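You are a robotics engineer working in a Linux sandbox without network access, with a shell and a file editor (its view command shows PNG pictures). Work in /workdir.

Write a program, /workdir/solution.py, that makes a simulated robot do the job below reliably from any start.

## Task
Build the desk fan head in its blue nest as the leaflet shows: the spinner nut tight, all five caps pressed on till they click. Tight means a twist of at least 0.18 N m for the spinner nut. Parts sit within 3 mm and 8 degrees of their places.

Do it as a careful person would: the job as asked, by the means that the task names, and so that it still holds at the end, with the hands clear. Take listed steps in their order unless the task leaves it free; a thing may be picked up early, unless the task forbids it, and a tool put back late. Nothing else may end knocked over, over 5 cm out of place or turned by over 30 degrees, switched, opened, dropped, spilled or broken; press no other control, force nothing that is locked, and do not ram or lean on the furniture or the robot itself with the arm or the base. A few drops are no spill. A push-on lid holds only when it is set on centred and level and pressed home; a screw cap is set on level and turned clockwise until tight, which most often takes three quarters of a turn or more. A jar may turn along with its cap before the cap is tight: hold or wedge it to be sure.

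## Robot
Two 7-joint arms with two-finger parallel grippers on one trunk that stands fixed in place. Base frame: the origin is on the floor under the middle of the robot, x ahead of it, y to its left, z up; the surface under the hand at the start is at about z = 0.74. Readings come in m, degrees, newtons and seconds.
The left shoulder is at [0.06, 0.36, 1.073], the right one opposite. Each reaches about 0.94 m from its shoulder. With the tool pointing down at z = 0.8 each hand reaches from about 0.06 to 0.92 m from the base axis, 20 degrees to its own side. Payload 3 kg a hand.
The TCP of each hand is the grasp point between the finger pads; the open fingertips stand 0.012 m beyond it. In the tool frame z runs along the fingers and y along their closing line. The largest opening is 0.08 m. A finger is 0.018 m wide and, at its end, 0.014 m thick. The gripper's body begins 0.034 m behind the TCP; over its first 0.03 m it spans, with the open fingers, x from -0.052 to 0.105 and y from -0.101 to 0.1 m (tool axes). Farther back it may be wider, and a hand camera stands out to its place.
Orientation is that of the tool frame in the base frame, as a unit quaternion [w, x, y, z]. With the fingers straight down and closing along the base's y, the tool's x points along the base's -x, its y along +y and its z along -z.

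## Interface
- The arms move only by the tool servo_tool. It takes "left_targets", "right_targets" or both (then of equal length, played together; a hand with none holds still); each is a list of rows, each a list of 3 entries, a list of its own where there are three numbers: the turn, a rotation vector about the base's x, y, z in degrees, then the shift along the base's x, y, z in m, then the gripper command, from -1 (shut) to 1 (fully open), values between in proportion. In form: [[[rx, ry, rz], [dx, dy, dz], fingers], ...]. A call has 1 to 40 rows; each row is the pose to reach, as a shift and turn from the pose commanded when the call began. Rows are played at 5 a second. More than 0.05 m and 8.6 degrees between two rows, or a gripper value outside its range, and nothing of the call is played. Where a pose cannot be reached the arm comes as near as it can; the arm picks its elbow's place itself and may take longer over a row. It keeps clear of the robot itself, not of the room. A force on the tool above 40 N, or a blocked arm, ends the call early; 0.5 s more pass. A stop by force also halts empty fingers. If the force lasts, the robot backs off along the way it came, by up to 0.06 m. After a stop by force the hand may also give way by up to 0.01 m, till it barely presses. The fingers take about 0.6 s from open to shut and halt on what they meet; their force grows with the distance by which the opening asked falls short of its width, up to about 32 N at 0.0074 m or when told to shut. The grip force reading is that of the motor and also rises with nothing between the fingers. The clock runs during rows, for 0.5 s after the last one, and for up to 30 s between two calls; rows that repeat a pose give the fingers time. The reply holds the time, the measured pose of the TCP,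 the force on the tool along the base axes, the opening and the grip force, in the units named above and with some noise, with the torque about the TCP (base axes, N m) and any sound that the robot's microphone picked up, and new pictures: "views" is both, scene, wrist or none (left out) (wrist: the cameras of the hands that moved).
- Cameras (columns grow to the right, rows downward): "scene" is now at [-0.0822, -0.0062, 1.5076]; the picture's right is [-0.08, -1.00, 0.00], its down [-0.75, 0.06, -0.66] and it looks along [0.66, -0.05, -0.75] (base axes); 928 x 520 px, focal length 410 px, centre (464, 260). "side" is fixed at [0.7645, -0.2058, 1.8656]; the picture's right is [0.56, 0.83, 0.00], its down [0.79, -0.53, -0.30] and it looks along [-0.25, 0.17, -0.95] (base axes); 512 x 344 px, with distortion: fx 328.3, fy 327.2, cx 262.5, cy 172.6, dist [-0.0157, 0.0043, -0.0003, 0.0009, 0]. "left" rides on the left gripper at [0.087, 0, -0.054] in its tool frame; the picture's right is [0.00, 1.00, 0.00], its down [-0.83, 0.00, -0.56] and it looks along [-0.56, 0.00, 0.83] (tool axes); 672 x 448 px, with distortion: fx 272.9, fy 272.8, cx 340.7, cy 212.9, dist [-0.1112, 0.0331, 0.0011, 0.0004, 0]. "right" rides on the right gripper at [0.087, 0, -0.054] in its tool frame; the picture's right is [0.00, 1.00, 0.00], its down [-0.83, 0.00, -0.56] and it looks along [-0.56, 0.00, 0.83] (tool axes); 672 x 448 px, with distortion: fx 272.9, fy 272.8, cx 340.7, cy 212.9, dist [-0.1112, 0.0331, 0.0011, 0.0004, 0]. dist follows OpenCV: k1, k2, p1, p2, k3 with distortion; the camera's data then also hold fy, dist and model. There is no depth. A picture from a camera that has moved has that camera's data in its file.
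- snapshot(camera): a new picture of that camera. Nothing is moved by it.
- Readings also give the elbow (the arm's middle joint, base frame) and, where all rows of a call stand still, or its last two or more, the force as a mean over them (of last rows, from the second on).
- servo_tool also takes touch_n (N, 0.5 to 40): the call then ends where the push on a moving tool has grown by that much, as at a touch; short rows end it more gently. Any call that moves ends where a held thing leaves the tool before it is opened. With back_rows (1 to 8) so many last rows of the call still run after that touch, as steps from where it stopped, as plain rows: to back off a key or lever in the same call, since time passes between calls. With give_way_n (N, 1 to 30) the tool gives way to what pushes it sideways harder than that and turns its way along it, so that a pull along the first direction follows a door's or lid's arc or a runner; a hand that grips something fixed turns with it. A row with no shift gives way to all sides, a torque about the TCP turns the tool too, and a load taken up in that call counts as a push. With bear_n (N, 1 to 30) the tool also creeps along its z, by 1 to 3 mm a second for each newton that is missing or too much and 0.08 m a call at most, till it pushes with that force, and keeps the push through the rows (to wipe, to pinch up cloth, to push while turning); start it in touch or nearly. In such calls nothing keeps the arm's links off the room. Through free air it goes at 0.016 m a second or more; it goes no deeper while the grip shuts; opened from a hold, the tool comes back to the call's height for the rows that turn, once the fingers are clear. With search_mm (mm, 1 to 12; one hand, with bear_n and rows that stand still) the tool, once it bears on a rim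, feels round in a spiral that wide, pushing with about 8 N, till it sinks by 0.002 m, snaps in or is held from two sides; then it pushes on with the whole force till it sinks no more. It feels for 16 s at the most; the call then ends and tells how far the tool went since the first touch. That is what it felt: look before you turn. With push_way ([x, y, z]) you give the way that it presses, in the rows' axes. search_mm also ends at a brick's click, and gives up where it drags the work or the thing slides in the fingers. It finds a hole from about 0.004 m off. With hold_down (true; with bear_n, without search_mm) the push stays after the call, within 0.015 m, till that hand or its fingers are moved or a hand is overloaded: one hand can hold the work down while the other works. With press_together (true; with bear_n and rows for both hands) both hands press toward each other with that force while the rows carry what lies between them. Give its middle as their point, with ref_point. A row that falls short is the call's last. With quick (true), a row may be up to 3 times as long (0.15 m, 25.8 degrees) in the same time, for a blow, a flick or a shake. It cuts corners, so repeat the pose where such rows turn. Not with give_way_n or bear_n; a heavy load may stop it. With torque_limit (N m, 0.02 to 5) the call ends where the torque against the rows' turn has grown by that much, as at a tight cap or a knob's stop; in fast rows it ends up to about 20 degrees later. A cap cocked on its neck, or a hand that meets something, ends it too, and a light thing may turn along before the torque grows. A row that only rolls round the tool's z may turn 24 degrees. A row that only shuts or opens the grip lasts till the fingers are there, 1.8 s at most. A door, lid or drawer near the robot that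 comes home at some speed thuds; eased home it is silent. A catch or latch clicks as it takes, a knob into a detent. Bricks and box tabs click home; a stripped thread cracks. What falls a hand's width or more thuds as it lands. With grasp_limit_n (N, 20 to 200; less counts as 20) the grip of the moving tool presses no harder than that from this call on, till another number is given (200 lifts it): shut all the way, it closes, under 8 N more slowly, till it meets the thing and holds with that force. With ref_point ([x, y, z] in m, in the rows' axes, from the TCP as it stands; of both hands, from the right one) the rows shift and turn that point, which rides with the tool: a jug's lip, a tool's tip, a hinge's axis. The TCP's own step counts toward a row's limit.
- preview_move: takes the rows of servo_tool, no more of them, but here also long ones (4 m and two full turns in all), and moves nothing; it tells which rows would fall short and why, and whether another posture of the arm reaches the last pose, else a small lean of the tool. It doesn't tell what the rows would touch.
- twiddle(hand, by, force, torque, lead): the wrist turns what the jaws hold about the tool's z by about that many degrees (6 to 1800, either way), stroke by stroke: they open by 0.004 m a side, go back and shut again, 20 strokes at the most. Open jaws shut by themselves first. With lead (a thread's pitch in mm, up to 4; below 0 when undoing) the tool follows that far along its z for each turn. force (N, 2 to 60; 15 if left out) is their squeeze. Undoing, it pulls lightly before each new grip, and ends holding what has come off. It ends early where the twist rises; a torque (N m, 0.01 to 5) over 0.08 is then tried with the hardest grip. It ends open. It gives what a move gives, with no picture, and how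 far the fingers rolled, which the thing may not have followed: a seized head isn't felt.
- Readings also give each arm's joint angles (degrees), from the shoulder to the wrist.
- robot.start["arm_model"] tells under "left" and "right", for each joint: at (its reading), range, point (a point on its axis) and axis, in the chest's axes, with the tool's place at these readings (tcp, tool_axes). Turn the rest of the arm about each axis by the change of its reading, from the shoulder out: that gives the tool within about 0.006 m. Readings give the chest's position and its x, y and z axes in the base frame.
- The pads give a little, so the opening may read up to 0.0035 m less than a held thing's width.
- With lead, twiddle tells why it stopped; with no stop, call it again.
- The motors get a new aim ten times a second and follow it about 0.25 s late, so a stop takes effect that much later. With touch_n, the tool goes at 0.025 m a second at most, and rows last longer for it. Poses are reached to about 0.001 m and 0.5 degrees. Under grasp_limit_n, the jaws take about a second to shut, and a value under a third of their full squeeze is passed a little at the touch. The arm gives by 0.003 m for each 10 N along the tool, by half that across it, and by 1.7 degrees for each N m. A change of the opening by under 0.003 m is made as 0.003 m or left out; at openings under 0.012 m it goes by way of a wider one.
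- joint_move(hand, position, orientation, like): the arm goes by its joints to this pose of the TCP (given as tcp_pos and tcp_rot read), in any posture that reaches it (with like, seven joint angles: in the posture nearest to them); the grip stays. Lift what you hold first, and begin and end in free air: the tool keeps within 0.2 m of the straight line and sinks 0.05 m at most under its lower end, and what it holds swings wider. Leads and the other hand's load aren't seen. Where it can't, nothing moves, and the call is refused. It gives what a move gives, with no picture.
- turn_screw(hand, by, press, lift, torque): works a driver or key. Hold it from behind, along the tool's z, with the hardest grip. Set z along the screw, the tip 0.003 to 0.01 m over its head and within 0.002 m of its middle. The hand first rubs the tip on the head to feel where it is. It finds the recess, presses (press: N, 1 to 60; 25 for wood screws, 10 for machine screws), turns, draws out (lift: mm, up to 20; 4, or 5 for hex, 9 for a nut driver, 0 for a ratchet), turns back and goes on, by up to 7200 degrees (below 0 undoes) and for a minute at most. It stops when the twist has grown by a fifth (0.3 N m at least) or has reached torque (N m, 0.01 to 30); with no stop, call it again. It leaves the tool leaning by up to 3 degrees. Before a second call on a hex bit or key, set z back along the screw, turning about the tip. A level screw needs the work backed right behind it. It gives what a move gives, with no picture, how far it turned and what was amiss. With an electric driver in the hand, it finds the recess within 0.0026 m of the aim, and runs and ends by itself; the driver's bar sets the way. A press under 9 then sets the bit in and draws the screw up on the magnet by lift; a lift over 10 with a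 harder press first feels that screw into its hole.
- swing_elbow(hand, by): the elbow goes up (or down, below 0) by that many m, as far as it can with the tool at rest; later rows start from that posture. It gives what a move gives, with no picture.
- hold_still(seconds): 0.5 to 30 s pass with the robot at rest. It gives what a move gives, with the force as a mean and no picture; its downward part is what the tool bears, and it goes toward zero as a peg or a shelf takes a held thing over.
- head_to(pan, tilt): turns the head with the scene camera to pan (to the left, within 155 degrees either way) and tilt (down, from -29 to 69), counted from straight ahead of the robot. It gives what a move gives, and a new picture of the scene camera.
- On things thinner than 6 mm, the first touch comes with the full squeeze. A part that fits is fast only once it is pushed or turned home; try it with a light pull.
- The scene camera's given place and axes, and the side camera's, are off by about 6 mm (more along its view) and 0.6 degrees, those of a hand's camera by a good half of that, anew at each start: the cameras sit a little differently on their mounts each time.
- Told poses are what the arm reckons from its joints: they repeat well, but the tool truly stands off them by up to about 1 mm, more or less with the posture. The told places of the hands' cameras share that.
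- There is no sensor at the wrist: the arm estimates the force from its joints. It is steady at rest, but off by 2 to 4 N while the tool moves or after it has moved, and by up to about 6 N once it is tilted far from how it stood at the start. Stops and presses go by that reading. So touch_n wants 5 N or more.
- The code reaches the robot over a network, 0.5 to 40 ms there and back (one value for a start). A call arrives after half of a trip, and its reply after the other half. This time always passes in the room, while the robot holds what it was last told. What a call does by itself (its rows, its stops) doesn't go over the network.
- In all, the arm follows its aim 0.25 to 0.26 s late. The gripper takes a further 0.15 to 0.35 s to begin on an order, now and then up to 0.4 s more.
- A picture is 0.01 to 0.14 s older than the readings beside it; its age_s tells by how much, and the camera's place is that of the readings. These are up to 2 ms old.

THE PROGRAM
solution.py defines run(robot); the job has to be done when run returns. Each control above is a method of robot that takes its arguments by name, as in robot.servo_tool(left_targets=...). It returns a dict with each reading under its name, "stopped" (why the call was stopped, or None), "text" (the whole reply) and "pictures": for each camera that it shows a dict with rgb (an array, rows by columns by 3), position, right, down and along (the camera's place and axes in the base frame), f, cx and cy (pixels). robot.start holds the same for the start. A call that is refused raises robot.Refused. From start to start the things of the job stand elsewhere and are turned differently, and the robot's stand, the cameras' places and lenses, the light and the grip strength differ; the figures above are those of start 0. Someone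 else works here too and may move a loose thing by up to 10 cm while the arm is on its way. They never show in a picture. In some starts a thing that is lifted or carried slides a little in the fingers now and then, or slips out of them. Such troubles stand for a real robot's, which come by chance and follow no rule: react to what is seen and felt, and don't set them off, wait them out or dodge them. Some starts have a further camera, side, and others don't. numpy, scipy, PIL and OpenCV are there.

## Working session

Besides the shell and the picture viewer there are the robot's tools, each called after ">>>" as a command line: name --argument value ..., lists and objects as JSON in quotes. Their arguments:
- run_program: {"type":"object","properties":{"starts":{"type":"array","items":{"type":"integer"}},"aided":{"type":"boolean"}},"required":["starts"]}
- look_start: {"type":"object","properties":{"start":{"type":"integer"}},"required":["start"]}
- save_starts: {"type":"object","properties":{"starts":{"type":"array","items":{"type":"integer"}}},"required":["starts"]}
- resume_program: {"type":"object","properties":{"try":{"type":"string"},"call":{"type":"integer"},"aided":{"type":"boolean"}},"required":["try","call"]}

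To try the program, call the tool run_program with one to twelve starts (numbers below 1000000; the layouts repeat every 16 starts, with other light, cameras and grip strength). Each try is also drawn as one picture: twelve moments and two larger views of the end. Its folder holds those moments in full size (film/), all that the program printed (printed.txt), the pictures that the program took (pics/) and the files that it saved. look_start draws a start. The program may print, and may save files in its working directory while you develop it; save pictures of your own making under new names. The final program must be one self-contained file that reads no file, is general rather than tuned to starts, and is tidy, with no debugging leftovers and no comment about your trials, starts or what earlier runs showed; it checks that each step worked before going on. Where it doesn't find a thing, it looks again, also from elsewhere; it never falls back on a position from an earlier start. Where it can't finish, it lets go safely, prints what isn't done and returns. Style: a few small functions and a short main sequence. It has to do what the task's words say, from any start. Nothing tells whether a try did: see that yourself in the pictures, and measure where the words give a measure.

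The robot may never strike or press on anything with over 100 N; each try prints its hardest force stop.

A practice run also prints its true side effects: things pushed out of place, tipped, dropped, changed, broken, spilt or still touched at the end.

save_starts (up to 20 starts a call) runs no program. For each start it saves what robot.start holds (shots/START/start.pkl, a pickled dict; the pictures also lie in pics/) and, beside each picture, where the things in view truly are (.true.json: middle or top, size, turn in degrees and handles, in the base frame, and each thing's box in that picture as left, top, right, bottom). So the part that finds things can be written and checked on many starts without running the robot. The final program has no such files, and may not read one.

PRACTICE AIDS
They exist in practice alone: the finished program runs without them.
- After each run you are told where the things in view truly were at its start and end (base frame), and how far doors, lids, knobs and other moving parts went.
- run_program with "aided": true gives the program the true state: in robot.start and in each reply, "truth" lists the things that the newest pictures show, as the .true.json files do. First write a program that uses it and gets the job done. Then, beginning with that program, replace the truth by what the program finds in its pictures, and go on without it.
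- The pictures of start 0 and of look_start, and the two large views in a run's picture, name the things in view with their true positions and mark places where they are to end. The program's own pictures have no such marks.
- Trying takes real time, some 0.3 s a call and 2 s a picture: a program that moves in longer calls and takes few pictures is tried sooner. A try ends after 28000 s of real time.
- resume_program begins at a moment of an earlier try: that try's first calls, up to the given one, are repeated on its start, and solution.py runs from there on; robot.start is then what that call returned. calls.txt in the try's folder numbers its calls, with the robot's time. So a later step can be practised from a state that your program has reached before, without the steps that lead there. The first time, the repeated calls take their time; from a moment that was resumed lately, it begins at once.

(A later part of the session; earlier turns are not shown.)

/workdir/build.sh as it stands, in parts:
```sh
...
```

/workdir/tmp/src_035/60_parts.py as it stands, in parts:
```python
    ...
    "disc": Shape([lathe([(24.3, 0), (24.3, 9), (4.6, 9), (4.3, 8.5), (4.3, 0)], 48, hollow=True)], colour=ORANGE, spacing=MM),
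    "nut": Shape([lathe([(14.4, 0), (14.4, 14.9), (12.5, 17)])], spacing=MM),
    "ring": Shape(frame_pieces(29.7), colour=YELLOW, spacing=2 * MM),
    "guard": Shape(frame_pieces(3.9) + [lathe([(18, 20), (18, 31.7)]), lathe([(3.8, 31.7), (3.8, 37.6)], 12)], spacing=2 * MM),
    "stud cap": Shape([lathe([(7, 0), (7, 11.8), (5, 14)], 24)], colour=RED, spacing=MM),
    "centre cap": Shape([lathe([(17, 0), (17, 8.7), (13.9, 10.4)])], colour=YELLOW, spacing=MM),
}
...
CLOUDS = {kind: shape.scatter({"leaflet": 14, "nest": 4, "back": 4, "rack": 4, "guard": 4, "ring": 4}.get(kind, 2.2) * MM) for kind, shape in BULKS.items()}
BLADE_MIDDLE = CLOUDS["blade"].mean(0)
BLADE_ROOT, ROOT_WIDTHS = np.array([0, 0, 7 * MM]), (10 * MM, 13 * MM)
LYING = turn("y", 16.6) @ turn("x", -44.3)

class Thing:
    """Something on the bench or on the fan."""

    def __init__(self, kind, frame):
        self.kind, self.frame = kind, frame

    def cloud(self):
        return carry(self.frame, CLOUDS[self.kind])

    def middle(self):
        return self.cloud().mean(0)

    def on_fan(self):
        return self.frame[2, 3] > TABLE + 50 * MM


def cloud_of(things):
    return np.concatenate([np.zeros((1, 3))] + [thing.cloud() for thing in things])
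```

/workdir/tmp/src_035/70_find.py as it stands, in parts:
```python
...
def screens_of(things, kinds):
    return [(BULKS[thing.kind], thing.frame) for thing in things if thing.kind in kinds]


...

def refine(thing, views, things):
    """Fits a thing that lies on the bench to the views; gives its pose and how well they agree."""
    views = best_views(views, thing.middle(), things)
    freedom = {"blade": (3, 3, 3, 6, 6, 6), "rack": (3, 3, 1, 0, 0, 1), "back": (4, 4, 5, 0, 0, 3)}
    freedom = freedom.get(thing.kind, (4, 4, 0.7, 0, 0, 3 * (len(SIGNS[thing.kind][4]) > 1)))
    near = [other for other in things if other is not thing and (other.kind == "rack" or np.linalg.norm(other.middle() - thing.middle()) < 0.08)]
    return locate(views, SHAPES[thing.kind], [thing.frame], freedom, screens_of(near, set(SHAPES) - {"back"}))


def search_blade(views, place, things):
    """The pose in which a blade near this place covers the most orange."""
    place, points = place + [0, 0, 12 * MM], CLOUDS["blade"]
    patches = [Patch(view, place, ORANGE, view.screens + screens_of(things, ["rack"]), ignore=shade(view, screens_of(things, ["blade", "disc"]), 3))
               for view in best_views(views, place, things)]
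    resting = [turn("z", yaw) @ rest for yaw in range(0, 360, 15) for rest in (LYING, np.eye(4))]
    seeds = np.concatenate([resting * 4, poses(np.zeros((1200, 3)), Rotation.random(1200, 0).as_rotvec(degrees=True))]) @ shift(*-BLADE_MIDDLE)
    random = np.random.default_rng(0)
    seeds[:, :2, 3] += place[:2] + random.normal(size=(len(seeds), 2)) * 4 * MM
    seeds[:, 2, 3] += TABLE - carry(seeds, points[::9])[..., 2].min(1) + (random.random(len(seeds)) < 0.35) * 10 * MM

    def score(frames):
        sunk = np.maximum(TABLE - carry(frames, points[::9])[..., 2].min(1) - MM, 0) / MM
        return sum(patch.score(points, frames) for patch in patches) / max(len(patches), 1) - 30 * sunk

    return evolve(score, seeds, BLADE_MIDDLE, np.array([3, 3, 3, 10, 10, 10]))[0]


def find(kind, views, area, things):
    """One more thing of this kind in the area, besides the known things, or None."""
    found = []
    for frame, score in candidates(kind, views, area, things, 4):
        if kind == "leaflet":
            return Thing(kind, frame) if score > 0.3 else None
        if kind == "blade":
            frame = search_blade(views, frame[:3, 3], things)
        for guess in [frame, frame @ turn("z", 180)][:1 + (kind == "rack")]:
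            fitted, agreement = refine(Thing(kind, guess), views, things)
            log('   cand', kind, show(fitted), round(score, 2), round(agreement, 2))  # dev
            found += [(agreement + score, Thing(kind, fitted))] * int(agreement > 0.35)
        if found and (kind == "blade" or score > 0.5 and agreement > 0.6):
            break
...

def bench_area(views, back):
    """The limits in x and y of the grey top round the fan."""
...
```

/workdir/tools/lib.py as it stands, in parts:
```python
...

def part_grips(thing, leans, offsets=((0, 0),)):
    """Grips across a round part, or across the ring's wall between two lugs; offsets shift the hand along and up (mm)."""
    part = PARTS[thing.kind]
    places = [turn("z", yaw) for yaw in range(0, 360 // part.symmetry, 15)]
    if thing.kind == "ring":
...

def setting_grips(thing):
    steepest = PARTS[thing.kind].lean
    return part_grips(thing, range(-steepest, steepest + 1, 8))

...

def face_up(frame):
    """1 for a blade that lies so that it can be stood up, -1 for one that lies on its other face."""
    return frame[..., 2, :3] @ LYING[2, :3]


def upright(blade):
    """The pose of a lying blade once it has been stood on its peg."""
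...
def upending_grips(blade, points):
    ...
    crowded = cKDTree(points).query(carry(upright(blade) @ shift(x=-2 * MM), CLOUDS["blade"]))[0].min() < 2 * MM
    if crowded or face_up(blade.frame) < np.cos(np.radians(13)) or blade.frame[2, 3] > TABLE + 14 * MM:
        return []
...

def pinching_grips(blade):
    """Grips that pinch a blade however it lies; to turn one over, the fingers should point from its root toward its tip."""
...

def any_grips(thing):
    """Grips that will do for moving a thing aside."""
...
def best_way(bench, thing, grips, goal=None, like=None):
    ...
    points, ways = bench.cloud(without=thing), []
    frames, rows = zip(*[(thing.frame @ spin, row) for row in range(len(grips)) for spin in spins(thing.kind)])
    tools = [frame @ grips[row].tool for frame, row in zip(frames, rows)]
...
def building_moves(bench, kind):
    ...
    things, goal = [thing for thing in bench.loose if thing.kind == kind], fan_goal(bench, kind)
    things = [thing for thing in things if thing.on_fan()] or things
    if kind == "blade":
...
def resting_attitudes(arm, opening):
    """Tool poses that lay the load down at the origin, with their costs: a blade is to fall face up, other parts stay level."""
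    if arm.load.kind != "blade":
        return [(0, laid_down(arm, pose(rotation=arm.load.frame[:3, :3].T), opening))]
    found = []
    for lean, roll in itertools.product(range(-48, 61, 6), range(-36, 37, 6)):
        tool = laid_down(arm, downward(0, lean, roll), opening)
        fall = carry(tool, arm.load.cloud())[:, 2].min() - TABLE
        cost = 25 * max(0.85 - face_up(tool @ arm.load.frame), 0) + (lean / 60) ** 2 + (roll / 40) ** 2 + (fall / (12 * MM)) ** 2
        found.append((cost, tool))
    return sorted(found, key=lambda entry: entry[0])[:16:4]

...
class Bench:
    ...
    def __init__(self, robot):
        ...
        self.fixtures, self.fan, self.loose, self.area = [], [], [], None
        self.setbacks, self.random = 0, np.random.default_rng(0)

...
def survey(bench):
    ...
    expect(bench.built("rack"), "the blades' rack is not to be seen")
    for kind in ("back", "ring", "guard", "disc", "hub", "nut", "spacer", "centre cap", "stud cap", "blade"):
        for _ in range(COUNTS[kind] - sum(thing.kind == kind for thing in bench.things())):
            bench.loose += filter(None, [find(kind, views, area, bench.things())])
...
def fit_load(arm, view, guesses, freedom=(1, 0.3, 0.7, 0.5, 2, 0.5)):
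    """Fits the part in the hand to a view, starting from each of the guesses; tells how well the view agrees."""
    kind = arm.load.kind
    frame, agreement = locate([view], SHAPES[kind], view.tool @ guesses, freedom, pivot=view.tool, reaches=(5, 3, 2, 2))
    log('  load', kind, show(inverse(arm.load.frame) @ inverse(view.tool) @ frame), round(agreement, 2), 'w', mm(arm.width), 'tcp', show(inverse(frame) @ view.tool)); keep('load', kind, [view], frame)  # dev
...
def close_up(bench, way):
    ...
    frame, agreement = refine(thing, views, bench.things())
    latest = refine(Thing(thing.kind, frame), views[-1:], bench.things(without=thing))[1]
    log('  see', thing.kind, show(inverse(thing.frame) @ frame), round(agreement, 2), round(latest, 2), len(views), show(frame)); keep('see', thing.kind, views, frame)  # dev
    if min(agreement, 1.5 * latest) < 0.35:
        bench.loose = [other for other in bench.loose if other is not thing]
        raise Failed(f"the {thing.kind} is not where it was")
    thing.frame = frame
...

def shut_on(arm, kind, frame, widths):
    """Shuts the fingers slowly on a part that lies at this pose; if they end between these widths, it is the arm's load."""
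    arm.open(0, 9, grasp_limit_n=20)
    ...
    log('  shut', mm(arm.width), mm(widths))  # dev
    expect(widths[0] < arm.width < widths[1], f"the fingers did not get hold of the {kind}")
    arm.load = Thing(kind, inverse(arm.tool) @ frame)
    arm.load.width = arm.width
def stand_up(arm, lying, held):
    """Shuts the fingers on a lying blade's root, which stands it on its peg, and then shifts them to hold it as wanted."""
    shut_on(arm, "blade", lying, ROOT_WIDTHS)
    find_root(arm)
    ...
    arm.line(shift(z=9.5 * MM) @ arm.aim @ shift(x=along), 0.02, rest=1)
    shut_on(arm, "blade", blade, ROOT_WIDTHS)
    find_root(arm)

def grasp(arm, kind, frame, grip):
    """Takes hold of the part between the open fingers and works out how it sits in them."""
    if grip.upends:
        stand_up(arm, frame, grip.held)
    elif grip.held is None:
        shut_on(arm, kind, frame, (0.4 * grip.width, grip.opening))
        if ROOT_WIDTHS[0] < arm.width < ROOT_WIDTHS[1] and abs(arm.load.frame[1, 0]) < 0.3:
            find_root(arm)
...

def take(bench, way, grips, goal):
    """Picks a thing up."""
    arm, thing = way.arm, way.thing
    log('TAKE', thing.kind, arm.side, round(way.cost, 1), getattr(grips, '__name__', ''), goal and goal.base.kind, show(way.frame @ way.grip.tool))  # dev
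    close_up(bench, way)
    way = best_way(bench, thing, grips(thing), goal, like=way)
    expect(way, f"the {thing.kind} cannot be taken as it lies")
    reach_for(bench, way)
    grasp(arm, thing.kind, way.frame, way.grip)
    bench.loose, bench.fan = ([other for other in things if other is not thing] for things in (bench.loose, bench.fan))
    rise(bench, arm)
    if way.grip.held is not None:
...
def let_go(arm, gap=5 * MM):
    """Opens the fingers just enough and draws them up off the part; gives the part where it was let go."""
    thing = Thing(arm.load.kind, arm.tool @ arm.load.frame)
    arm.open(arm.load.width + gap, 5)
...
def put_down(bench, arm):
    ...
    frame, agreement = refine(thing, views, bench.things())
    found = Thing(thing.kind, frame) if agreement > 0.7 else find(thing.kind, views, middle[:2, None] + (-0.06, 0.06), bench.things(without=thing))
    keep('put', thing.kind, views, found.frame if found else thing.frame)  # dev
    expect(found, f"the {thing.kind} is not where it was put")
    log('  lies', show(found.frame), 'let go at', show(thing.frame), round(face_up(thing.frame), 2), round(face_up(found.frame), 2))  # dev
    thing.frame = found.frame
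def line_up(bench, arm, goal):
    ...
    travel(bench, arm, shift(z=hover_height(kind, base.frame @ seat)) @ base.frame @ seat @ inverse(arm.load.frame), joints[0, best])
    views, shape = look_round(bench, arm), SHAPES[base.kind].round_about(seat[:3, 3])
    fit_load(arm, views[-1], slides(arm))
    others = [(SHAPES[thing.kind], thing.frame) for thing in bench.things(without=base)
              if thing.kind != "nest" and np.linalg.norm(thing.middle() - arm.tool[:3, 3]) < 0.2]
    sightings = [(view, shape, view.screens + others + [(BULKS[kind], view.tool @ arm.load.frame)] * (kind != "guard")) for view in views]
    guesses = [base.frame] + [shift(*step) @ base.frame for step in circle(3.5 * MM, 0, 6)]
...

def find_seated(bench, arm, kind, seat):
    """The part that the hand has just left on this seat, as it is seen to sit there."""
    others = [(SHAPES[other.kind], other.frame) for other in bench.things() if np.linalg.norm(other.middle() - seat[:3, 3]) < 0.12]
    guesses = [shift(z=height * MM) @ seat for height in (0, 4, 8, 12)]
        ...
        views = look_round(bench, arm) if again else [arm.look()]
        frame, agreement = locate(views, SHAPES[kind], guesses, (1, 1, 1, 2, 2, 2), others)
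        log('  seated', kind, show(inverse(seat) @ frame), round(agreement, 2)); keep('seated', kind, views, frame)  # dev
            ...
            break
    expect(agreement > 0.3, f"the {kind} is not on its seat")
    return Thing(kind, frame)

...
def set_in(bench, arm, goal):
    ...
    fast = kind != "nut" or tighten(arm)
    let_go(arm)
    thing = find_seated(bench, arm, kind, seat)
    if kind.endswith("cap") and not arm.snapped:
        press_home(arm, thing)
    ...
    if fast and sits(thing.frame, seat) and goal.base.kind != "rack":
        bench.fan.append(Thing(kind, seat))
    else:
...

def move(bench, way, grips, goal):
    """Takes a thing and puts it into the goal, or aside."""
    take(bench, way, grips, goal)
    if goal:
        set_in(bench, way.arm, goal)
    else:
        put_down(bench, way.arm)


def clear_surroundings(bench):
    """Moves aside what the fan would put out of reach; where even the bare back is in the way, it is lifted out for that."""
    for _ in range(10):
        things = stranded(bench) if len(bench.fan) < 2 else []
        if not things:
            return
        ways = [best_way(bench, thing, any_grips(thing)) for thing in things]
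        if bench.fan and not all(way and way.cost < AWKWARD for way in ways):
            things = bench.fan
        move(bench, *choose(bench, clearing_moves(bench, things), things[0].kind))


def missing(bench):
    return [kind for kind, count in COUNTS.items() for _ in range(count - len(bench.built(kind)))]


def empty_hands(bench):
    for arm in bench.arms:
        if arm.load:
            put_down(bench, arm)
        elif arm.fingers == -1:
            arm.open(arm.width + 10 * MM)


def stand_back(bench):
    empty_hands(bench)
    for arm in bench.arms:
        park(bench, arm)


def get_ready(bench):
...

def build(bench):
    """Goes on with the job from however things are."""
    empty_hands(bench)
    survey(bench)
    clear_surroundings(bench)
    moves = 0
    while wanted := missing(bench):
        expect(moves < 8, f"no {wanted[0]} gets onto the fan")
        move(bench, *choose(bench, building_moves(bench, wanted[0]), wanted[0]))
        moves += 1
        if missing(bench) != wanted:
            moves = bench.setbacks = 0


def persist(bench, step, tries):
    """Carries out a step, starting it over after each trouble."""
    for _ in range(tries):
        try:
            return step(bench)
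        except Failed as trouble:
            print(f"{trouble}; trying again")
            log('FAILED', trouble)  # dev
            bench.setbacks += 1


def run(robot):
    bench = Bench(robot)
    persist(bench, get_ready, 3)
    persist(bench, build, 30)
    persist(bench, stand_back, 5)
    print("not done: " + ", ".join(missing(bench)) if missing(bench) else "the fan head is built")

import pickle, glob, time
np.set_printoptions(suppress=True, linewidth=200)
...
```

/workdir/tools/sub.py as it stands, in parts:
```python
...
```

View /workdir/tmp/a.png

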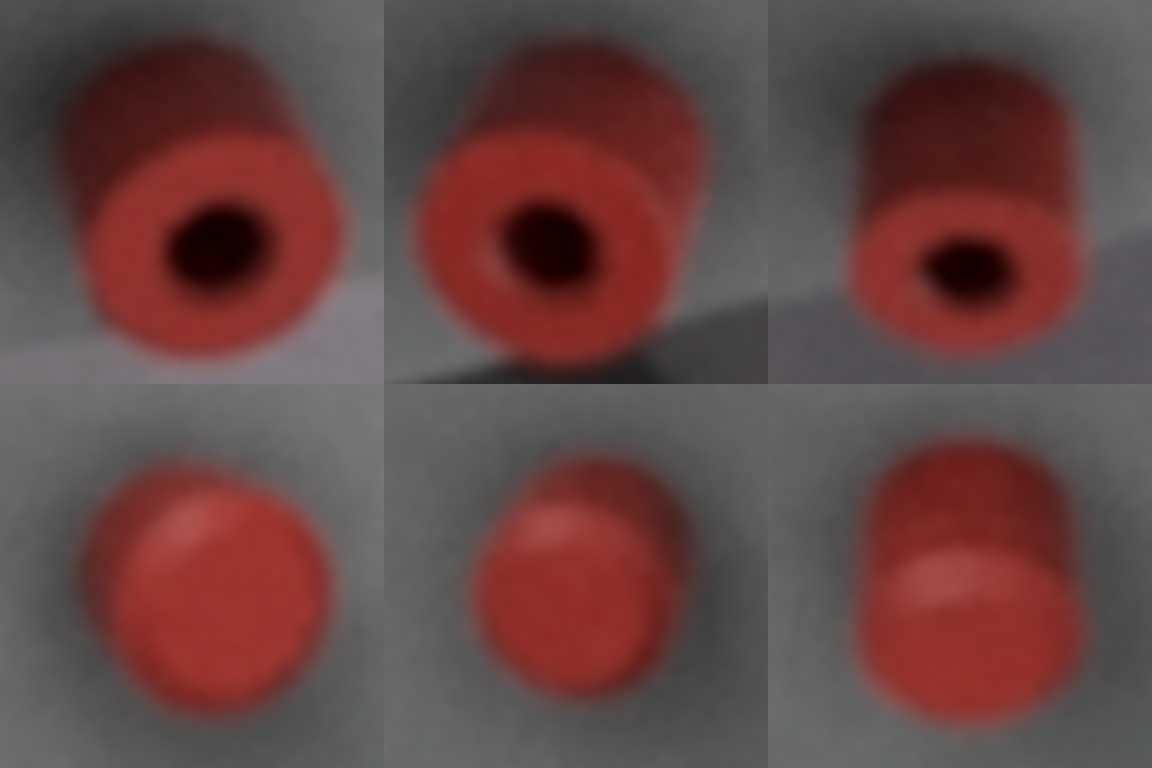

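```bash
cd /workdir/tools; python3 - <<'E'
from sub import sub
# ---- parts
sub('60','''"nut": Shape([lathe([(14.4, 0), (14.4, 14.9), (12.5, 17)])], spacing=MM),''','''"nut": Shape([lathe([(4.4, 9), (4.4, 0), (14.4, 0), (14.4, 14.9), (12.5, 17)])], spacing=MM),''')
sub('60','''lathe([(7, 0), (7, 11.8), (5, 14)], 24)''','''lathe([(2.8, 9), (2.8, 0), (7, 0), (7, 11.8), (5, 14)], 24)''')
sub('60','''lathe([(17, 0), (17, 8.7), (13.9, 10.4)])''','''lathe([(4.2, 7), (4.2, 0), (17, 0), (17, 8.7), (13.9, 10.4)])''')
sub('60','''BLADE_MIDDLE = CLOUDS["blade"].mean(0)
''','''MIDDLES = {kind: cloud.mean(0) for kind, cloud in CLOUDS.items()}
SMALL_PARTS = ("disc", "hub", "nut", "spacer", "centre cap", "stud cap", "blade")
''')
s=open('/workdir/src/60_parts.py').read()
s=s[:s.index('class Thing:')]+'''class Thing:
    """Something on the bench or on the fan; members are the parts, placed in its frame, of one that is made of several."""

    def __init__(self, kind, frame):
        self.kind, self.frame, self.members = kind, frame, []
        self.shape, self.bulk, self.points = SHAPES[kind], BULKS[kind], CLOUDS[kind]

    def at(self, frame):
        thing = copy.copy(self)
        thing.frame = frame
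        return thing

    def parts(self):
        return [member.at(self.frame @ member.frame) for member in self.members] or [self]

    def cloud(self):
        return carry(self.frame, self.points)

    def middle(self):
        return self.cloud().mean(0)

    def on_fan(self):
        return self.frame[2, 3] > TABLE + 50 * MM

    def face_up(self):
        """1 for a thing that lies the right way up (a blade: so that it can be stood on its peg), -1 for an overturned one."""
        return self.frame[2, :3] @ LYING[2, :3] if self.kind == "blade" else self.frame[2, 2]


def cloud_of(things):
    return np.concatenate([np.zeros((1, 3))] + [thing.cloud() for thing in things])


def joined(parts):
    """Parts that are built on the first of them, as one thing of its kind."""
    whole = Thing(parts[0].kind, parts[0].frame)
    whole.members = members = [part.at(inverse(whole.frame) @ part.frame) for part in parts]
    whole.shape = Shape([(carry(part.frame, vertices), faces) for part in members for vertices, faces in part.shape.pieces], spacing=2 * MM)
    whole.bulk = Shape([(carry(part.frame, vertices), faces) for part in members for vertices, faces in part.bulk.pieces], spacing=1)
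    whole.points = cloud_of(members)[1:]
    return whole
'''
open('/workdir/src/60_parts.py','w').write(s)
# ---- find
sub('70','(BULKS[thing.kind], thing.frame)','(thing.bulk, thing.frame)',0)
s=open('/workdir/src/70_find.py').read()
a,b=s.index('def refine('),s.index('def bench_area(')
s=s[:a]+'''def refine(thing, views, things):
    """Fits a thing to the views; gives its pose and how well they agree."""
    freedom = {"blade": (3, 3, 3, 6, 6, 6), "rack": (3, 3, 1, 0, 0, 1), "back": (4, 4, 5, 0, 0, 3)}
    freedom, pivot = freedom.get(thing.kind, (4, 4, 0.7, 0, 0, 3 * (len(SIGNS[thing.kind][4]) > 1))), thing.frame
    if thing.kind in SMALL_PARTS[:-1] and (tilt(thing.frame) > 3 or abs(thing.frame[2, 3] - TABLE) > 2 * MM):
        freedom, pivot = (4, 4, 4, 10, 10, 10), shift(*thing.middle())
    near = [other for other in things if other is not thing and (other.kind == "rack" or np.linalg.norm(other.middle() - thing.middle()) < 0.08)]
    return locate(best_views(views, thing.middle(), things), thing.shape, [thing.frame], freedom, screens_of(near, set(SHAPES) - {"back"}), pivot=pivot)


def search_blade(views, middle, things):
    """The pose in which a blade near this place covers the most orange."""
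    points = CLOUDS["blade"]
    patches = [Patch(view, middle, ORANGE, view.screens + screens_of(things, ["rack"]), ignore=shade(view, screens_of(things, ["blade", "disc"]), 3))
               for view in best_views(views, middle, things)]
    resting = [turn("z", yaw) @ rest for yaw in range(0, 360, 15) for rest in (LYING, np.eye(4))]
    seeds = np.concatenate([resting * 4, poses(np.zeros((1200, 3)), Rotation.random(1200, 0).as_rotvec(degrees=True))]) @ shift(*-MIDDLES["blade"])
    random = np.random.default_rng(0)
    seeds[:, :2, 3] += middle[:2] + random.normal(size=(len(seeds), 2)) * 4 * MM
    seeds[:, 2, 3] += max(TABLE, middle[2] - 20 * MM) - carry(seeds, points[::9])[..., 2].min(1) + (random.random(len(seeds)) < 0.35) * 10 * MM

    def score(frames):
        sunk = np.maximum(TABLE - carry(frames, points[::9])[..., 2].min(1) - MM, 0) / MM
        return sum(patch.score(points, frames) for patch in patches) / max(len(patches), 1) - 30 * sunk

    return evolve(score, seeds, MIDDLES["blade"], np.array([3, 3, 3, 10, 10, 10]))[0]


def identify(kind, views, middle, things):
    """Fits a small part that lies about this place in whatever attitude; gives its pose and how well the views agree."""
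    if kind == "blade":
        return refine(Thing(kind, search_blade(views, middle, things)), views, things)
    attitudes = [turn("z", yaw) for yaw in (0, 15, 30, 45)[:4 if kind == "hub" else 1]] + [turn("y", 180)] * (kind not in ("spacer", "disc"))
    attitudes += [turn("z", yaw) @ turn("y", pitch) for pitch, step in ((90, 30), (40, 60), (140, 60)) for yaw in range(0, 360, step)]
    fits = [refine(Thing(kind, shift(*middle) @ attitude @ shift(*-MIDDLES[kind])), views, things) for attitude in attitudes]
    log('   ident', [(round(tilt(f)), round(a, 2)) for f, a in sorted(fits, key=lambda e: -e[1])[:8]])  # dev
    return max(fits, key=lambda entry: entry[1])


def colour_spots(kind, views, area, things, count):
    """The places on the bench or on the known things at which several views show this kind's colour, with their scores."""
    colour, radius = SIGNS[kind][0], CLOUDS[kind][:, 1].max()
    floor = np.stack(np.meshgrid(*(np.arange(low, high, 3 * MM) for low, high in area), [TABLE]), -1).reshape(-1, 3)
    places = np.r_[floor, cloud_of(thing for thing in things if thing.kind != "leaflet")] + (0, 0, MIDDLES[kind][2])
    places = places[((places[:, :2] >= np.array(area)[:, 0]) & (places[:, :2] <= np.array(area)[:, 1])).all(1)]
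    alike = screens_of(things, ["leaflet"] + [other for other, sign in SIGNS.items() if sign[0] is colour])
    shares = []
    for view in views:
        blur = 0.4 * radius * view.focal[0] / (view.camera[2, 3] - TABLE)
        shown, pixels = cv2.GaussianBlur(np.float32(colour(view.rgb) * (1 - shade(view, view.screens + alike))), (0, 0), blur), view.project(places)
        columns, rows = (np.round(pixels) * view.inside(pixels)[:, None]).astype(int).T
        shares.append(shown[rows, columns] * view.inside(pixels))
    scores, spots = np.sort(shares, 0)[-3:].mean(0), []
    while len(spots) < count and scores.max() > 0.12:
        spots.append((places[scores.argmax()], scores.max()))
        scores[np.linalg.norm(places - spots[-1][0], axis=1) < 1.5 * radius] = 0
    return spots


def sightings_of(kind, views, area, things):
    """Poses that a thing of this kind may have, each with its agreement and score: first as it should lie, then as it may have fallen."""
    for frame, score in candidates(kind, views, area, things, 4):
        if kind == "leaflet":
            yield frame, score + 0.05, score
        elif kind == "blade":
            yield *identify(kind, views, frame[:3, 3] + (0, 0, 12 * MM), things), score
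        else:
            for guess in [frame, frame @ turn("z", 180)][:1 + (kind == "rack")]:
                yield *refine(Thing(kind, guess), views, things), score
    for place, score in colour_spots(kind, views, area, things, 4) if kind in SMALL_PARTS else ():
        frame, agreement = identify(kind, views, place, things)
        yield frame, agreement - 0.07, 0.7 * score


def find(kind, views, area, things):
    """One more thing of this kind in the area, besides the known things, or None."""
    found = []
    for frame, agreement, score in sightings_of(kind, views, area, things):
        log('   cand', kind, show(frame), round(score, 2), round(agreement, 2))  # dev
        found += [(agreement + score, Thing(kind, frame))] * int(agreement > 0.35)
        if kind != "rack" and (agreement > 0.5 if kind == "blade" else score > 0.5 and agreement > 0.6):
            break
    return max(found, key=lambda entry: entry[0])[1] if found else None


'''+s[b:]
open('/workdir/src/70_find.py','w').write(s)
E
grep -h '^   cand' /workdir/runs/035_start{25,29,36,37,44}/log.txt | python3 -c "
import sys,re,collections
D=collections.defaultdict(list)
for l in sys.stdin:
    m=re.match(r'   cand ([a-z ]+) .*\] ([-\d.]+) ([-\d.]+)$',l.strip('\n'))
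    D[m[1]].append((round(float(m[3]),2),round(float(m[2]),2)))
for k,v in D.items(): print(k,sorted(v)[:14],len(v))
"
```

```text
back [(0.64, 0.54), (0.64, 0.75), (0.66, 0.73), (0.67, 0.66), (0.71, 0.61)] 5
rack [(0.05, 0.13), (0.05, 0.14), (0.05, 0.14), (0.05, 0.14), (0.06, 0.13), (0.06, 0.13), (0.06, 0.14), (0.06, 0.14), (0.06, 0.14), (0.06, 0.14), (0.07, 0.13), (0.08, 0.14), (0.08, 0.15), (0.08, 0.15)] 120
ring [(0.06, 0.11), (0.08, 0.11), (0.09, 0.1), (0.69, 0.7), (0.69, 0.83), (0.7, 0.69), (0.72, 0.85), (0.84, 0.55), (0.85, 0.73), (0.86, 0.49), (0.86, 0.59), (0.86, 0.62), (0.87, 0.79), (0.87, 0.84)] 17
guard [(0.7, 0.72), (0.72, 0.75), (0.73, 0.79), (0.74, 0.72), (0.75, 0.68), (0.76, 0.68), (0.76, 0.72), (0.76, 0.74), (0.78, 0.8), (0.81, 0.81), (0.81, 0.81), (0.81, 0.81), (0.81, 0.82), (0.82, 0.79)] 15
disc [(0.74, 0.92), (0.75, 0.92), (0.76, 0.92), (0.77, 0.92), (0.84, 0.92), (0.85, 0.92), (0.85, 0.92), (0.86, 0.92), (0.87, 0.92), (0.87, 0.93), (0.88, 0.92), (0.9, 0.91), (0.9, 0.93), (0.92, 0.93)] 14
hub [(0.86, 0.61), (0.88, 0.58), (0.91, 0.59), (0.92, 0.69), (0.96, 0.54), (0.96, 0.69)] 6
nut [(0.75, 0.77), (0.77, 0.79), (0.78, 0.84), (0.79, 0.81), (0.81, 0.81), (0.84, 0.82), (0.86, 0.74), (0.87, 0.75), (0.89, 0.69), (0.91, 0.56), (0.91, 0.66), (0.91, 0.66), (0.91, 0.69), (0.91, 0.71)] 14
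spacer [(0.09, 0.12), (0.21, 0.15), (0.26, 0.13), (0.45, 0.24), (0.78, 0.91), (0.79, 0.69), (0.8, 0.9), (0.83, 0.9)] 8
centre cap [(0.67, 0.82), (0.68, 0.77), (0.7, 0.77), (0.73, 0.58), (0.73, 0.75), (0.73, 0.85), (0.74, 0.72), (0.74, 0.77), (0.74, 0.81), (0.75, 0.66), (0.75, 0.83), (0.75, 0.87), (0.76, 0.81), (0.77, 0.77)] 15
stud cap [(0.58, 0.85), (0.64, 0.9), (0.65, 0.87), (0.66, 0.95), (0.67, 0.89), (0.7, 0.83), (0.71, 0.89), (0.71, 0.9), (0.71, 0.92), (0.72, 0.92), (0.73, 0.85), (0.73, 0.88), (0.75, 0.9), (0.76, 0.85)] 60
blade [(0.65, 0.96), (0.65, 0.97), (0.66, 0.98), (0.68, 0.79), (0.7, 0.96), (0.71, 0.77), (0.73, 0.95), (0.74, 0.89), (0.74, 0.91), (0.74, 0.96), (0.74, 0.99), (0.75, 0.91), (0.75, 0.95), (0.76, 0.88)] 62
```

```bash
cd /workdir/tools; python3 - <<'E'
from sub import sub
sub('70','''        if kind == "leaflet":
            yield frame, score + 0.05, score
        elif kind == "blade":''','''        if kind == "leaflet":
            yield frame, float(score > 0.3), score
        elif kind == "blade":''')
# ---- grips
sub('74','''    part = PARTS[thing.kind]
    places = [turn("z", yaw) for yaw in range(0, 360 // part.symmetry, 15)]''','''    part = handle(thing)
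    places = [turn("z", yaw) for yaw in range(0, 360 // part.symmetry, 15)]''')
sub('74','''def part_grips(''','''def handle(thing):
    """The measures by which a thing is held; a partly built fan is held by the highest of its parts that is fast."""
    kinds, whole = {member.kind for member in thing.members}, PARTS[thing.kind]
    if "nut" in kinds:
        top = PARTS["guard" if "stud cap" in kinds else "nut"]
        return whole._replace(width=top.width, grasp=top.seat + top.grasp)
    return whole._replace(grasp=115.5 if "disc" in kinds else 107.5 if "blade" in kinds else whole.grasp)


def part_grips(''')
sub('74','''    return part_grips(thing, range(-steepest, steepest + 1, 8))''','''    return part_grips(thing, range(-steepest, steepest + 1, 8)) if tilt(thing.frame) < 25 else []''')
sub('74','''def face_up(frame):
    """1 for a blade that lies so that it can be stood up, -1 for one that lies on its other face."""
    return frame[..., 2, :3] @ LYING[2, :3]


''','')
sub('74','face_up(blade.frame) < np.cos','blade.face_up() < np.cos')
s=open('/workdir/src/74_grips.py').read()
s=s[:s.index('def pinching_grips')]+'''def pinches(thing, places, facing):
    """Hand poses, on the thing, that have some of it between the pads: each with its place, yaw from the facing, lean and
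    depth, the widths between the pads and between the whole fingers, and how much askew the two touches are."""
    cloud, leans = thing.cloud(), (-48, -42, *range(-36, 37, 12), 42, 48)
    for place, yaw, lean, depth in itertools.product(places, range(0, 360, 15), leans, (5, 9, 13, 17)):
        tool = shift(*carry(thing.frame, place)) @ downward(facing + yaw, lean) @ shift(z=-depth * MM)
        tool[2, 3] += max(1.2 * MM - fingertips(tool, 0), 0)
        local = carry(inverse(tool), cloud)
        strip = local[(np.abs(local[:, 0]) < 11 * MM) & (local[:, 2] < 14 * MM) & (local[:, 2] > -10 * MM)]
        pad = strip[(np.abs(strip[:, 0]) < 8 * MM) & (strip[:, 2] < 11.5 * MM) & (strip[:, 2] > -4 * MM)]
        if len(pad) >= 30:
            low, high = pad[pad[:, 1] < pad[:, 1].min() + MM].mean(0), pad[pad[:, 1] > pad[:, 1].max() - MM].mean(0)
            width, extent = np.ptp(pad[:, 1]), np.ptp(strip[:, 1])
            tool = inverse(thing.frame) @ tool @ shift(y=strip[:, 1].min() + extent / 2)
            yield tool, place, yaw, lean, depth, width, extent, np.hypot(*(high - low)[::2]) / width


def pinching_grips(blade):
    """Grips that pinch a blade however it lies; to turn one over, the fingers should point from its root toward its tip."""
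    grips, places = [], [np.array([x, 0, 4 + x / 10]) * MM for x in (0, 4, 14, 24, 38)]
    for tool, place, yaw, lean, depth, width, extent, skew in pinches(blade, places, heading(blade.frame)):
        at_root = place[0] < 10 * MM and yaw % 180 == 0
        if at_root or skew < 0.35 and extent < width + 3 * MM:
            doubt = (not at_root) * (1 + 3 * skew + (extent - width) / (3 * MM)) + (depth - 5) / 5 + (width / (40 * MM)) ** 2
            cost = 15 * (0.75 - tool[0, 2]) + 4 * doubt if blade.face_up() < -0.3 else (lean / 24) ** 2 + doubt
            grips.append(Grip(tool, None, width, extent + 7 * MM, cost))
    return grips


def righting_grips(thing):
    """Grips on a round part that has fallen over: best across it, with the fingers pointing from its top toward its foot."""
    grips, axis = [], thing.frame[:3, 2]
    facing, middle = np.degrees(np.arctan2(axis[1], axis[0])), carry(thing.frame, MIDDLES[thing.kind])
    for yaw, lean, depth, gap in itertools.product(range(0, 360, 15), range(-48, 49, 6), (3, 7), (5, 2.5)):
        tool = shift(*middle) @ downward(facing + yaw, lean) @ shift(z=-depth * MM)
        tool = inverse(thing.frame) @ shift(z=max(1.2 * MM - fingertips(tool, 0), 0)) @ tool
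        if not 0.15 < abs(tool[2, 1]) < 0.97:
            width = PARTS[thing.kind].width * MM if abs(tool[2, 1]) < 0.5 else np.ptp(thing.points[:, 2])
            grips.append(Grip(tool, None, width, width + 2 * gap * MM, 8 * (tool[2, 2] + 1) + 0.4 * (5 - gap) + 0.2 * (depth - 3)))
    return grips


def any_grips(thing):
    """Grips that will do for moving a thing aside."""
    if thing.kind == "blade":
        return pinching_grips(thing)
    if thing.kind == "back":
        return setting_grips(thing)
    if tilt(thing.frame) >= 25:
        return righting_grips(thing)
    return part_grips(thing, range(-42, 43, 6), ((0, 0), (-5, 0), (5, 0), (0, 3))[:1 if thing.kind == "ring" else 4])
'''
# keep the blade's pinches as they were
a,b=s.index('def pinches('),s.index('def righting_grips')
o=open('/workdir/tmp/src_035/74_grips.py').read()
s=s[:a]+o[o.index('def pinching_grips'):o.index('def any_grips')].replace('face_up(blade.frame)','blade.face_up()')+s[b:]
open('/workdir/src/74_grips.py','w').write(s)
# ---- plan
sub('76','''    frames, rows = zip(*[(thing.frame @ spin, row) for row in range(len(grips)) for spin in spins(thing.kind)])''','''    turns = spins(thing.kind) if grips[0].held is not None else [np.eye(4)]
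    frames, rows = zip(*[(thing.frame @ spin, row) for row in range(len(grips)) for spin in turns])''')
sub('76','''    """Tool poses that lay the load down at the origin, with their costs: a blade is to fall face up, other parts stay level."""
    if arm.load.kind != "blade":
        return [(0, laid_down(arm, pose(rotation=arm.load.frame[:3, :3].T), opening))]
    found = []
    for lean, roll in itertools.product(range(-48, 61, 6), range(-36, 37, 6)):
        tool = laid_down(arm, downward(0, lean, roll), opening)
        fall = carry(tool, arm.load.cloud())[:, 2].min() - TABLE
        cost = 25 * max(0.85 - face_up(tool @ arm.load.frame), 0) + (lean / 60) ** 2 + (roll / 40) ** 2 + (fall / (12 * MM)) ** 2
        found.append((cost, tool))
''','''    """Tool poses that lay the load down at the origin, with their costs: level if it can be, else so that it falls face up."""
    def fall(tool):
        return carry(tool, arm.load.cloud())[:, 2].min() - TABLE

    level, found = laid_down(arm, pose(rotation=arm.load.frame[:3, :3].T), opening), []
    if arm.load.kind != "blade" and fall(level) < 4 * MM:
        return [(0, level)]
    for lean, roll in itertools.product(range(-48, 61, 6), range(-36, 37, 6) if arm.load.kind == "blade" else [0]):
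        tool = laid_down(arm, downward(0, lean, roll), opening)
        face_up = arm.load.at(tool @ arm.load.frame).face_up()
        found.append((25 * max(0.85 - face_up, 0) + (lean / 60) ** 2 + (roll / 40) ** 2 + (fall(tool) / (12 * MM)) ** 2, tool))
''')
sub('76','[:16:4]','[:16:4] if arm.load.kind == "blade" else sorted(found, key=lambda entry: entry[0])[:3]')
# ---- bench
sub('78','''        self.setbacks, self.random = 0, np.random.default_rng(0)''','''        self.progress, self.setbacks, self.random = 0, 0, np.random.default_rng(0)''')
# ---- move
sub('80','if thing.on_fan()]','if thing.on_fan() or thing.members]')
sub('80','''    for kind in ("back", "ring", "guard", "disc", "hub", "nut", "spacer", "centre cap", "stud cap", "blade"):
        for _ in range(COUNTS[kind] - sum(thing.kind == kind for thing in bench.things())):''','''    for kind in ("back", "ring", "guard", *SMALL_PARTS):
        for _ in range(COUNTS[kind] - sum(part.kind == kind for thing in bench.things() for part in thing.parts())):''')
# ---- handle
sub('85','''    kind = arm.load.kind
    frame, agreement = locate([view], SHAPES[kind], view.tool @ guesses''','''    kind = arm.load.kind  # dev
    frame, agreement = locate([view], arm.load.shape, view.tool @ guesses''')
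sub('85','''    latest = refine(Thing(thing.kind, frame), views[-1:], bench.things(without=thing))[1]
''','''    if thing.kind in SMALL_PARTS and (thing.kind != "blade" or agreement < 0.55):
        other, rival = identify(thing.kind, views, thing.at(frame).middle(), bench.things(without=thing))
        frame, agreement = (other, rival) if rival > agreement + 0.07 else (frame, agreement)
    latest = refine(thing.at(frame), views[-1:], bench.things(without=thing))[1]
''')
sub('85','''def shut_on(arm, kind, frame, widths):
    """Shuts the fingers slowly on a part that lies at this pose; if they end between these widths, it is the arm's load."""''','''def shut_on(arm, thing, widths):
    """Shuts the fingers slowly on a thing; if they end between these widths, it is the arm's load."""''')
sub('85','''hold of the {kind}")
    arm.load = Thing(kind, inverse(arm.tool) @ frame)''','''hold of the {thing.kind}")
    arm.load = thing.at(inverse(arm.tool) @ thing.frame)''')
sub('85','shut_on(arm, "blade", lying, ROOT_WIDTHS)','shut_on(arm, lying, ROOT_WIDTHS)')
sub('85','shut_on(arm, "blade", blade, ROOT_WIDTHS)','shut_on(arm, lying.at(blade), ROOT_WIDTHS)')
sub('85','''def grasp(arm, kind, frame, grip):''','''def grasp(arm, thing, grip):''')
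sub('85','''        stand_up(arm, frame, grip.held)''','''        stand_up(arm, thing, grip.held)''')
sub('85','shut_on(arm, kind, frame, ','shut_on(arm, thing, ',0)
sub('85','''        if ROOT_WIDTHS[0] < arm.width''','''        if thing.kind == "blade" and ROOT_WIDTHS[0] < arm.width''')
sub('85','''def take(bench, way, grips, goal):
    """Picks a thing up."""
    arm, thing = way.arm, way.thing
    log('TAKE', thing.kind, arm.side, round(way.cost, 1), getattr(grips, '__name__', ''), goal and goal.base.kind, show(way.frame @ way.grip.tool))  # dev
    close_up(bench, way)
    way = best_way(bench, thing, grips(thing), goal, like=way)
    expect(way, f"the {thing.kind} cannot be taken as it lies")
    reach_for(bench, way)
    grasp(arm, thing.kind, way.frame, way.grip)
    bench.loose, bench.fan = ([other for other in things if other is not thing] for things in (bench.loose, bench.fan))
''','''def take(bench, way):
    """Picks a thing up."""
    arm = way.arm
    reach_for(bench, way)
    grasp(arm, way.thing.at(way.frame), way.grip)
    bench.loose.remove(way.thing)
''')
sub('85','''        bench.loose = [other for other in bench.loose if other is not thing]
        raise''','''        bench.loose = [other for other in bench.loose if other is not thing or other.members]
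        raise''')
sub('85','thing = Thing(arm.load.kind, arm.tool @ arm.load.frame)','thing = arm.load.at(arm.tool @ arm.load.frame)')
sub('85','''    found = Thing(thing.kind, frame) if agreement > 0.7 else find(''','''    found = thing.at(frame) if agreement > 0.7 or thing.members else find(''')
sub('85','round(face_up(thing.frame), 2), round(face_up(found.frame), 2)','round(thing.face_up(), 2), round(found.face_up(), 2)')
sub('85','[(BULKS[kind], view.tool @ arm.load.frame)]','[(arm.load.bulk, view.tool @ arm.load.frame)]')
sub('85','''def find_seated(bench, arm, kind, seat):
    """The part that the hand has just left on this seat, as it is seen to sit there."""
''','''def find_seated(bench, arm, thing, seat):
    """The thing that the hand has just left on this seat, as it is seen to sit there."""
    kind = thing.kind  # dev
''')
sub('85','locate(views, SHAPES[kind], guesses, (1, 1, 1, 2, 2, 2), others)','locate(views, thing.shape, guesses, (1, 1, 1, 2, 2, 2), others)')
sub('85','''    expect(agreement > 0.3, f"the {kind} is not on its seat")
    return Thing(kind, frame)''','''    expect(agreement > 0.3 or thing.members, f"the {thing.kind} is not on its seat")
    return thing.at(frame)''')
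sub('85','''    let_go(arm)
    thing = find_seated(bench, arm, kind, seat)
''','''    thing = find_seated(bench, arm, let_go(arm), seat)
''')
sub('85','find_seated(bench, arm, kind, seat)','find_seated(bench, arm, thing, seat)')
sub('85','bench.fan.append(Thing(kind, seat))','bench.fan += thing.at(seat).parts()')
sub('85','(SHAPES[thing.kind], thing.frame)','(thing.shape, thing.frame)',0)
sub('85','(SHAPES[other.kind], other.frame)','(other.shape, other.frame)',0)
sub('85','SHAPES[base.kind].round_about','base.shape.round_about')
s=open('/workdir/src/90_main.py').read()
a,b=s.index('def move('),s.index('def missing(')
s=s[:a]+'''def move(bench, way, grips, goal):
    """Takes a thing and puts it into the goal, or aside, unless a close look shows that it cannot be taken like that."""
    log('TAKE', way.thing.kind, way.arm.side, round(way.cost, 1), getattr(grips, '__name__', ''), goal and goal.base.kind, show(way.frame @ way.grip.tool))  # dev
    close_up(bench, way)
    if way := best_way(bench, way.thing, grips(way.thing), goal, like=way):
        take(bench, way)
        if goal:
            set_in(bench, way.arm, goal)
        else:
            put_down(bench, way.arm)


def lift_out(bench):
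    """Takes the fan, as far as it is built, out of its nest and stands it on the bench."""
    whole = joined(bench.fan)
    bench.fan, bench.loose = [], bench.loose + [whole]
    move(bench, *choose(bench, clearing_moves(bench, [whole]), "back"))


def buried(bench):
    """Whether the part that is wanted next, if it is on the bench at all, lies under the fan."""
    wanted = [thing for thing in bench.loose if thing.kind == missing(bench)[0]]
    return bench.fan and all(not thing.on_fan() and apart(thing.frame, bench.fan[0].frame)[0] < 0.13 for thing in wanted)


def clear_surroundings(bench):
    """Moves aside what the fan would put out of reach; where even the bare back is in the way, it is lifted out for that."""
    for _ in range(10):
        things = stranded(bench) if len(bench.fan) < 2 else []
        if not things:
            return
        ways = [best_way(bench, thing, any_grips(thing)) for thing in things]
        if bench.fan and not all(way and way.cost < AWKWARD for way in ways):
            lift_out(bench)
        else:
            move(bench, *choose(bench, clearing_moves(bench, things), things[0].kind))


'''+s[b:]
a=s.index('def build(')
s=s[:a]+'''def build(bench):
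    """Goes on with the job from however things are."""
    empty_hands(bench)
    survey(bench)
    if bench.setbacks % 5 == 2 and buried(bench):
        lift_out(bench)
        survey(bench)
    clear_surroundings(bench)
    moves = 0
    while wanted := missing(bench):
        expect(moves < 10, f"no {wanted[0]} gets onto the fan")
        move(bench, *choose(bench, building_moves(bench, wanted[0]), wanted[0]))
        moves += 1
        if len(bench.fan) > bench.progress:
            bench.progress, bench.setbacks, moves = len(bench.fan), 0, 0


def persist(bench, step, tries):
    """Carries out a step, starting it over after each trouble, until so many tries in a row have got no further."""
    bench.setbacks = 0
    while bench.setbacks < tries:
        try:
            return step(bench)
        except Failed as trouble:
            print(trouble)
            log('FAILED', trouble)  # dev
            bench.setbacks += 1


def run(robot):
    bench = Bench(robot)
    persist(bench, get_ready, 3)
    persist(bench, build, 10)
    persist(bench, stand_back, 5)
    print("not done: " + ", ".join(missing(bench)) if missing(bench) else "the fan head is built")
'''
open('/workdir/src/90_main.py','w').write(s)
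E
cd ..; grep -n 'BLADE_MIDDLE\|face_up(' src/*.py | cut -c1-140; ./build.sh exp/dev.py; cd tools; cat > o1.py <<'E'
from lib import *
import sys
for e in store(sys.argv[1],['odd']):
    _,k,views,x,things=e
    things=[Thing(*t) for t in things]
    t=Thing(k,shift(x['centre'][0],x['centre'][1],TABLE)); t0=time.time()
    f,a=refine(t,views,things)
    print(k,x['tilt'],'plain',round(a,2),end='')
    identify(k,views,t.at(f).middle(),things); 
print(time.time()-t0)
E
python3 o1.py 036_start25
```

```text
src/60_parts.py:130:    def face_up(self):
src/74_grips.py:119:    if crowded or blade.face_up() < np.cos(np.radians(13)) or blade.frame[2, 3] > TABLE + 14 * MM:
src/74_grips.py:127:    cloud, grips, overturned = blade.cloud(), [], blade.face_up() < -0.3
src/76_plan.py:182:        face_up = arm.load.at(tool @ arm.load.frame).face_up()
src/85_handle.py:139:    log('  lies', show(found.frame), 'let go at', show(thing.frame), round(thing.face_up(), 2), round(found.face_up(), 
stud cap 0 plain 0.87   ident [(0, np.float64(0.86)), (179, np.float64(0.78)), (5, np.float64(0.75)), (34, np.float64(0.54)), (102, np.float64(0.53)), (16, np.float64(0.48)), (101, np.float64(0.48)), (100, np.float64(0.48))]
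stud cap 0 plain 0.85   ident [(0, np.float64(0.85)), (179, np.float64(0.75)), (5, np.float64(0.65)), (99, np.float64(0.49)), (99, np.float64(0.48)), (28, np.float64(0.48)), (30, np.float64(0.47)), (27, np.float64(0.45))]
stud cap 0 plain 0.87   ident [(0, np.float64(0.87)), (179, np.float64(0.75)), (95, np.float64(0.44)), (25, np.float64(0.44)), (95, np.float64(0.42)), (28, np.float64(0.42)), (156, np.float64(0.4)), (29, np.float64(0.39))]
stud cap 0 plain 0.85   ident [(0, np.float64(0.84)), (178, np.float64(0.77)), (9, np.float64(0.6)), (10, np.float64(0.58)), (33, np.float64(0.55)), (101, np.float64(0.53)), (101, np.float64(0.5)), (101, np.float64(0.5))]
stud cap 0 plain 0.87   ident [(0, np.float64(0.87)), (2, np.float64(0.83)), (179, np.float64(0.75)), (33, np.float64(0.5)), (100, np.float64(0.49)), (25, np.float64(0.46)), (97, np.float64(0.46)), (29, np.float64(0.46))]
stud cap 0 plain 0.87   ident [(0, np.float64(0.87)), (179, np.float64(0.76)), (26, np.float64(0.48)), (96, np.float64(0.44)), (97, np.float64(0.43)), (27, np.float64(0.41)), (28, np.float64(0.41)), (157, np.float64(0.41))]
stud cap 0 plain 0.88   ident [(0, np.float64(0.88)), (178, np.float64(0.79)), (10, np.float64(0.61)), (101, np.float64(0.55)), (101, np.float64(0.55)), (33, np.float64(0.54)), (28, np.float64(0.48)), (101, np.float64(0.48))]
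stud cap 0 plain 0.88   ident [(0, np.float64(0.88)), (179, np.float64(0.76)), (4, np.float64(0.64)), (101, np.float64(0.5)), (26, np.float64(0.48)), (28, np.float64(0.47)), (26, np.float64(0.46)), (25, np.float64(0.46))]
stud cap 0 plain 0.82   ident [(0, np.float64(0.81)), (179, np.float64(0.71)), (25, np.float64(0.43)), (161, np.float64(0.42)), (98, np.float64(0.42)), (30, np.float64(0.41)), (97, np.float64(0.4)), (26, np.float64(0.4))]
stud cap 0 plain 0.85   ident [(0, np.float64(0.85)), (3, np.float64(0.76)), (178, np.float64(0.76)), (101, np.float64(0.55)), (101, np.float64(0.54)), (31, np.float64(0.53)), (101, np.float64(0.48)), (30, np.float64(0.46))]
stud cap 0 plain 0.88   ident [(0, np.float64(0.88)), (179, np.float64(0.77)), (8, np.float64(0.56)), (25, np.float64(0.49)), (98, np.float64(0.48)), (26, np.float64(0.47)), (23, np.float64(0.46)), (28, np.float64(0.46))]
stud cap 180 plain 0.79   ident [(0, np.float64(0.82)), (178, np.float64(0.8)), (29, np.float64(0.5)), (29, np.float64(0.44)), (86, np.float64(0.43)), (86, np.float64(0.42)), (80, np.float64(0.42)), (80, np.float64(0.41))]
0.6967687606811523
```

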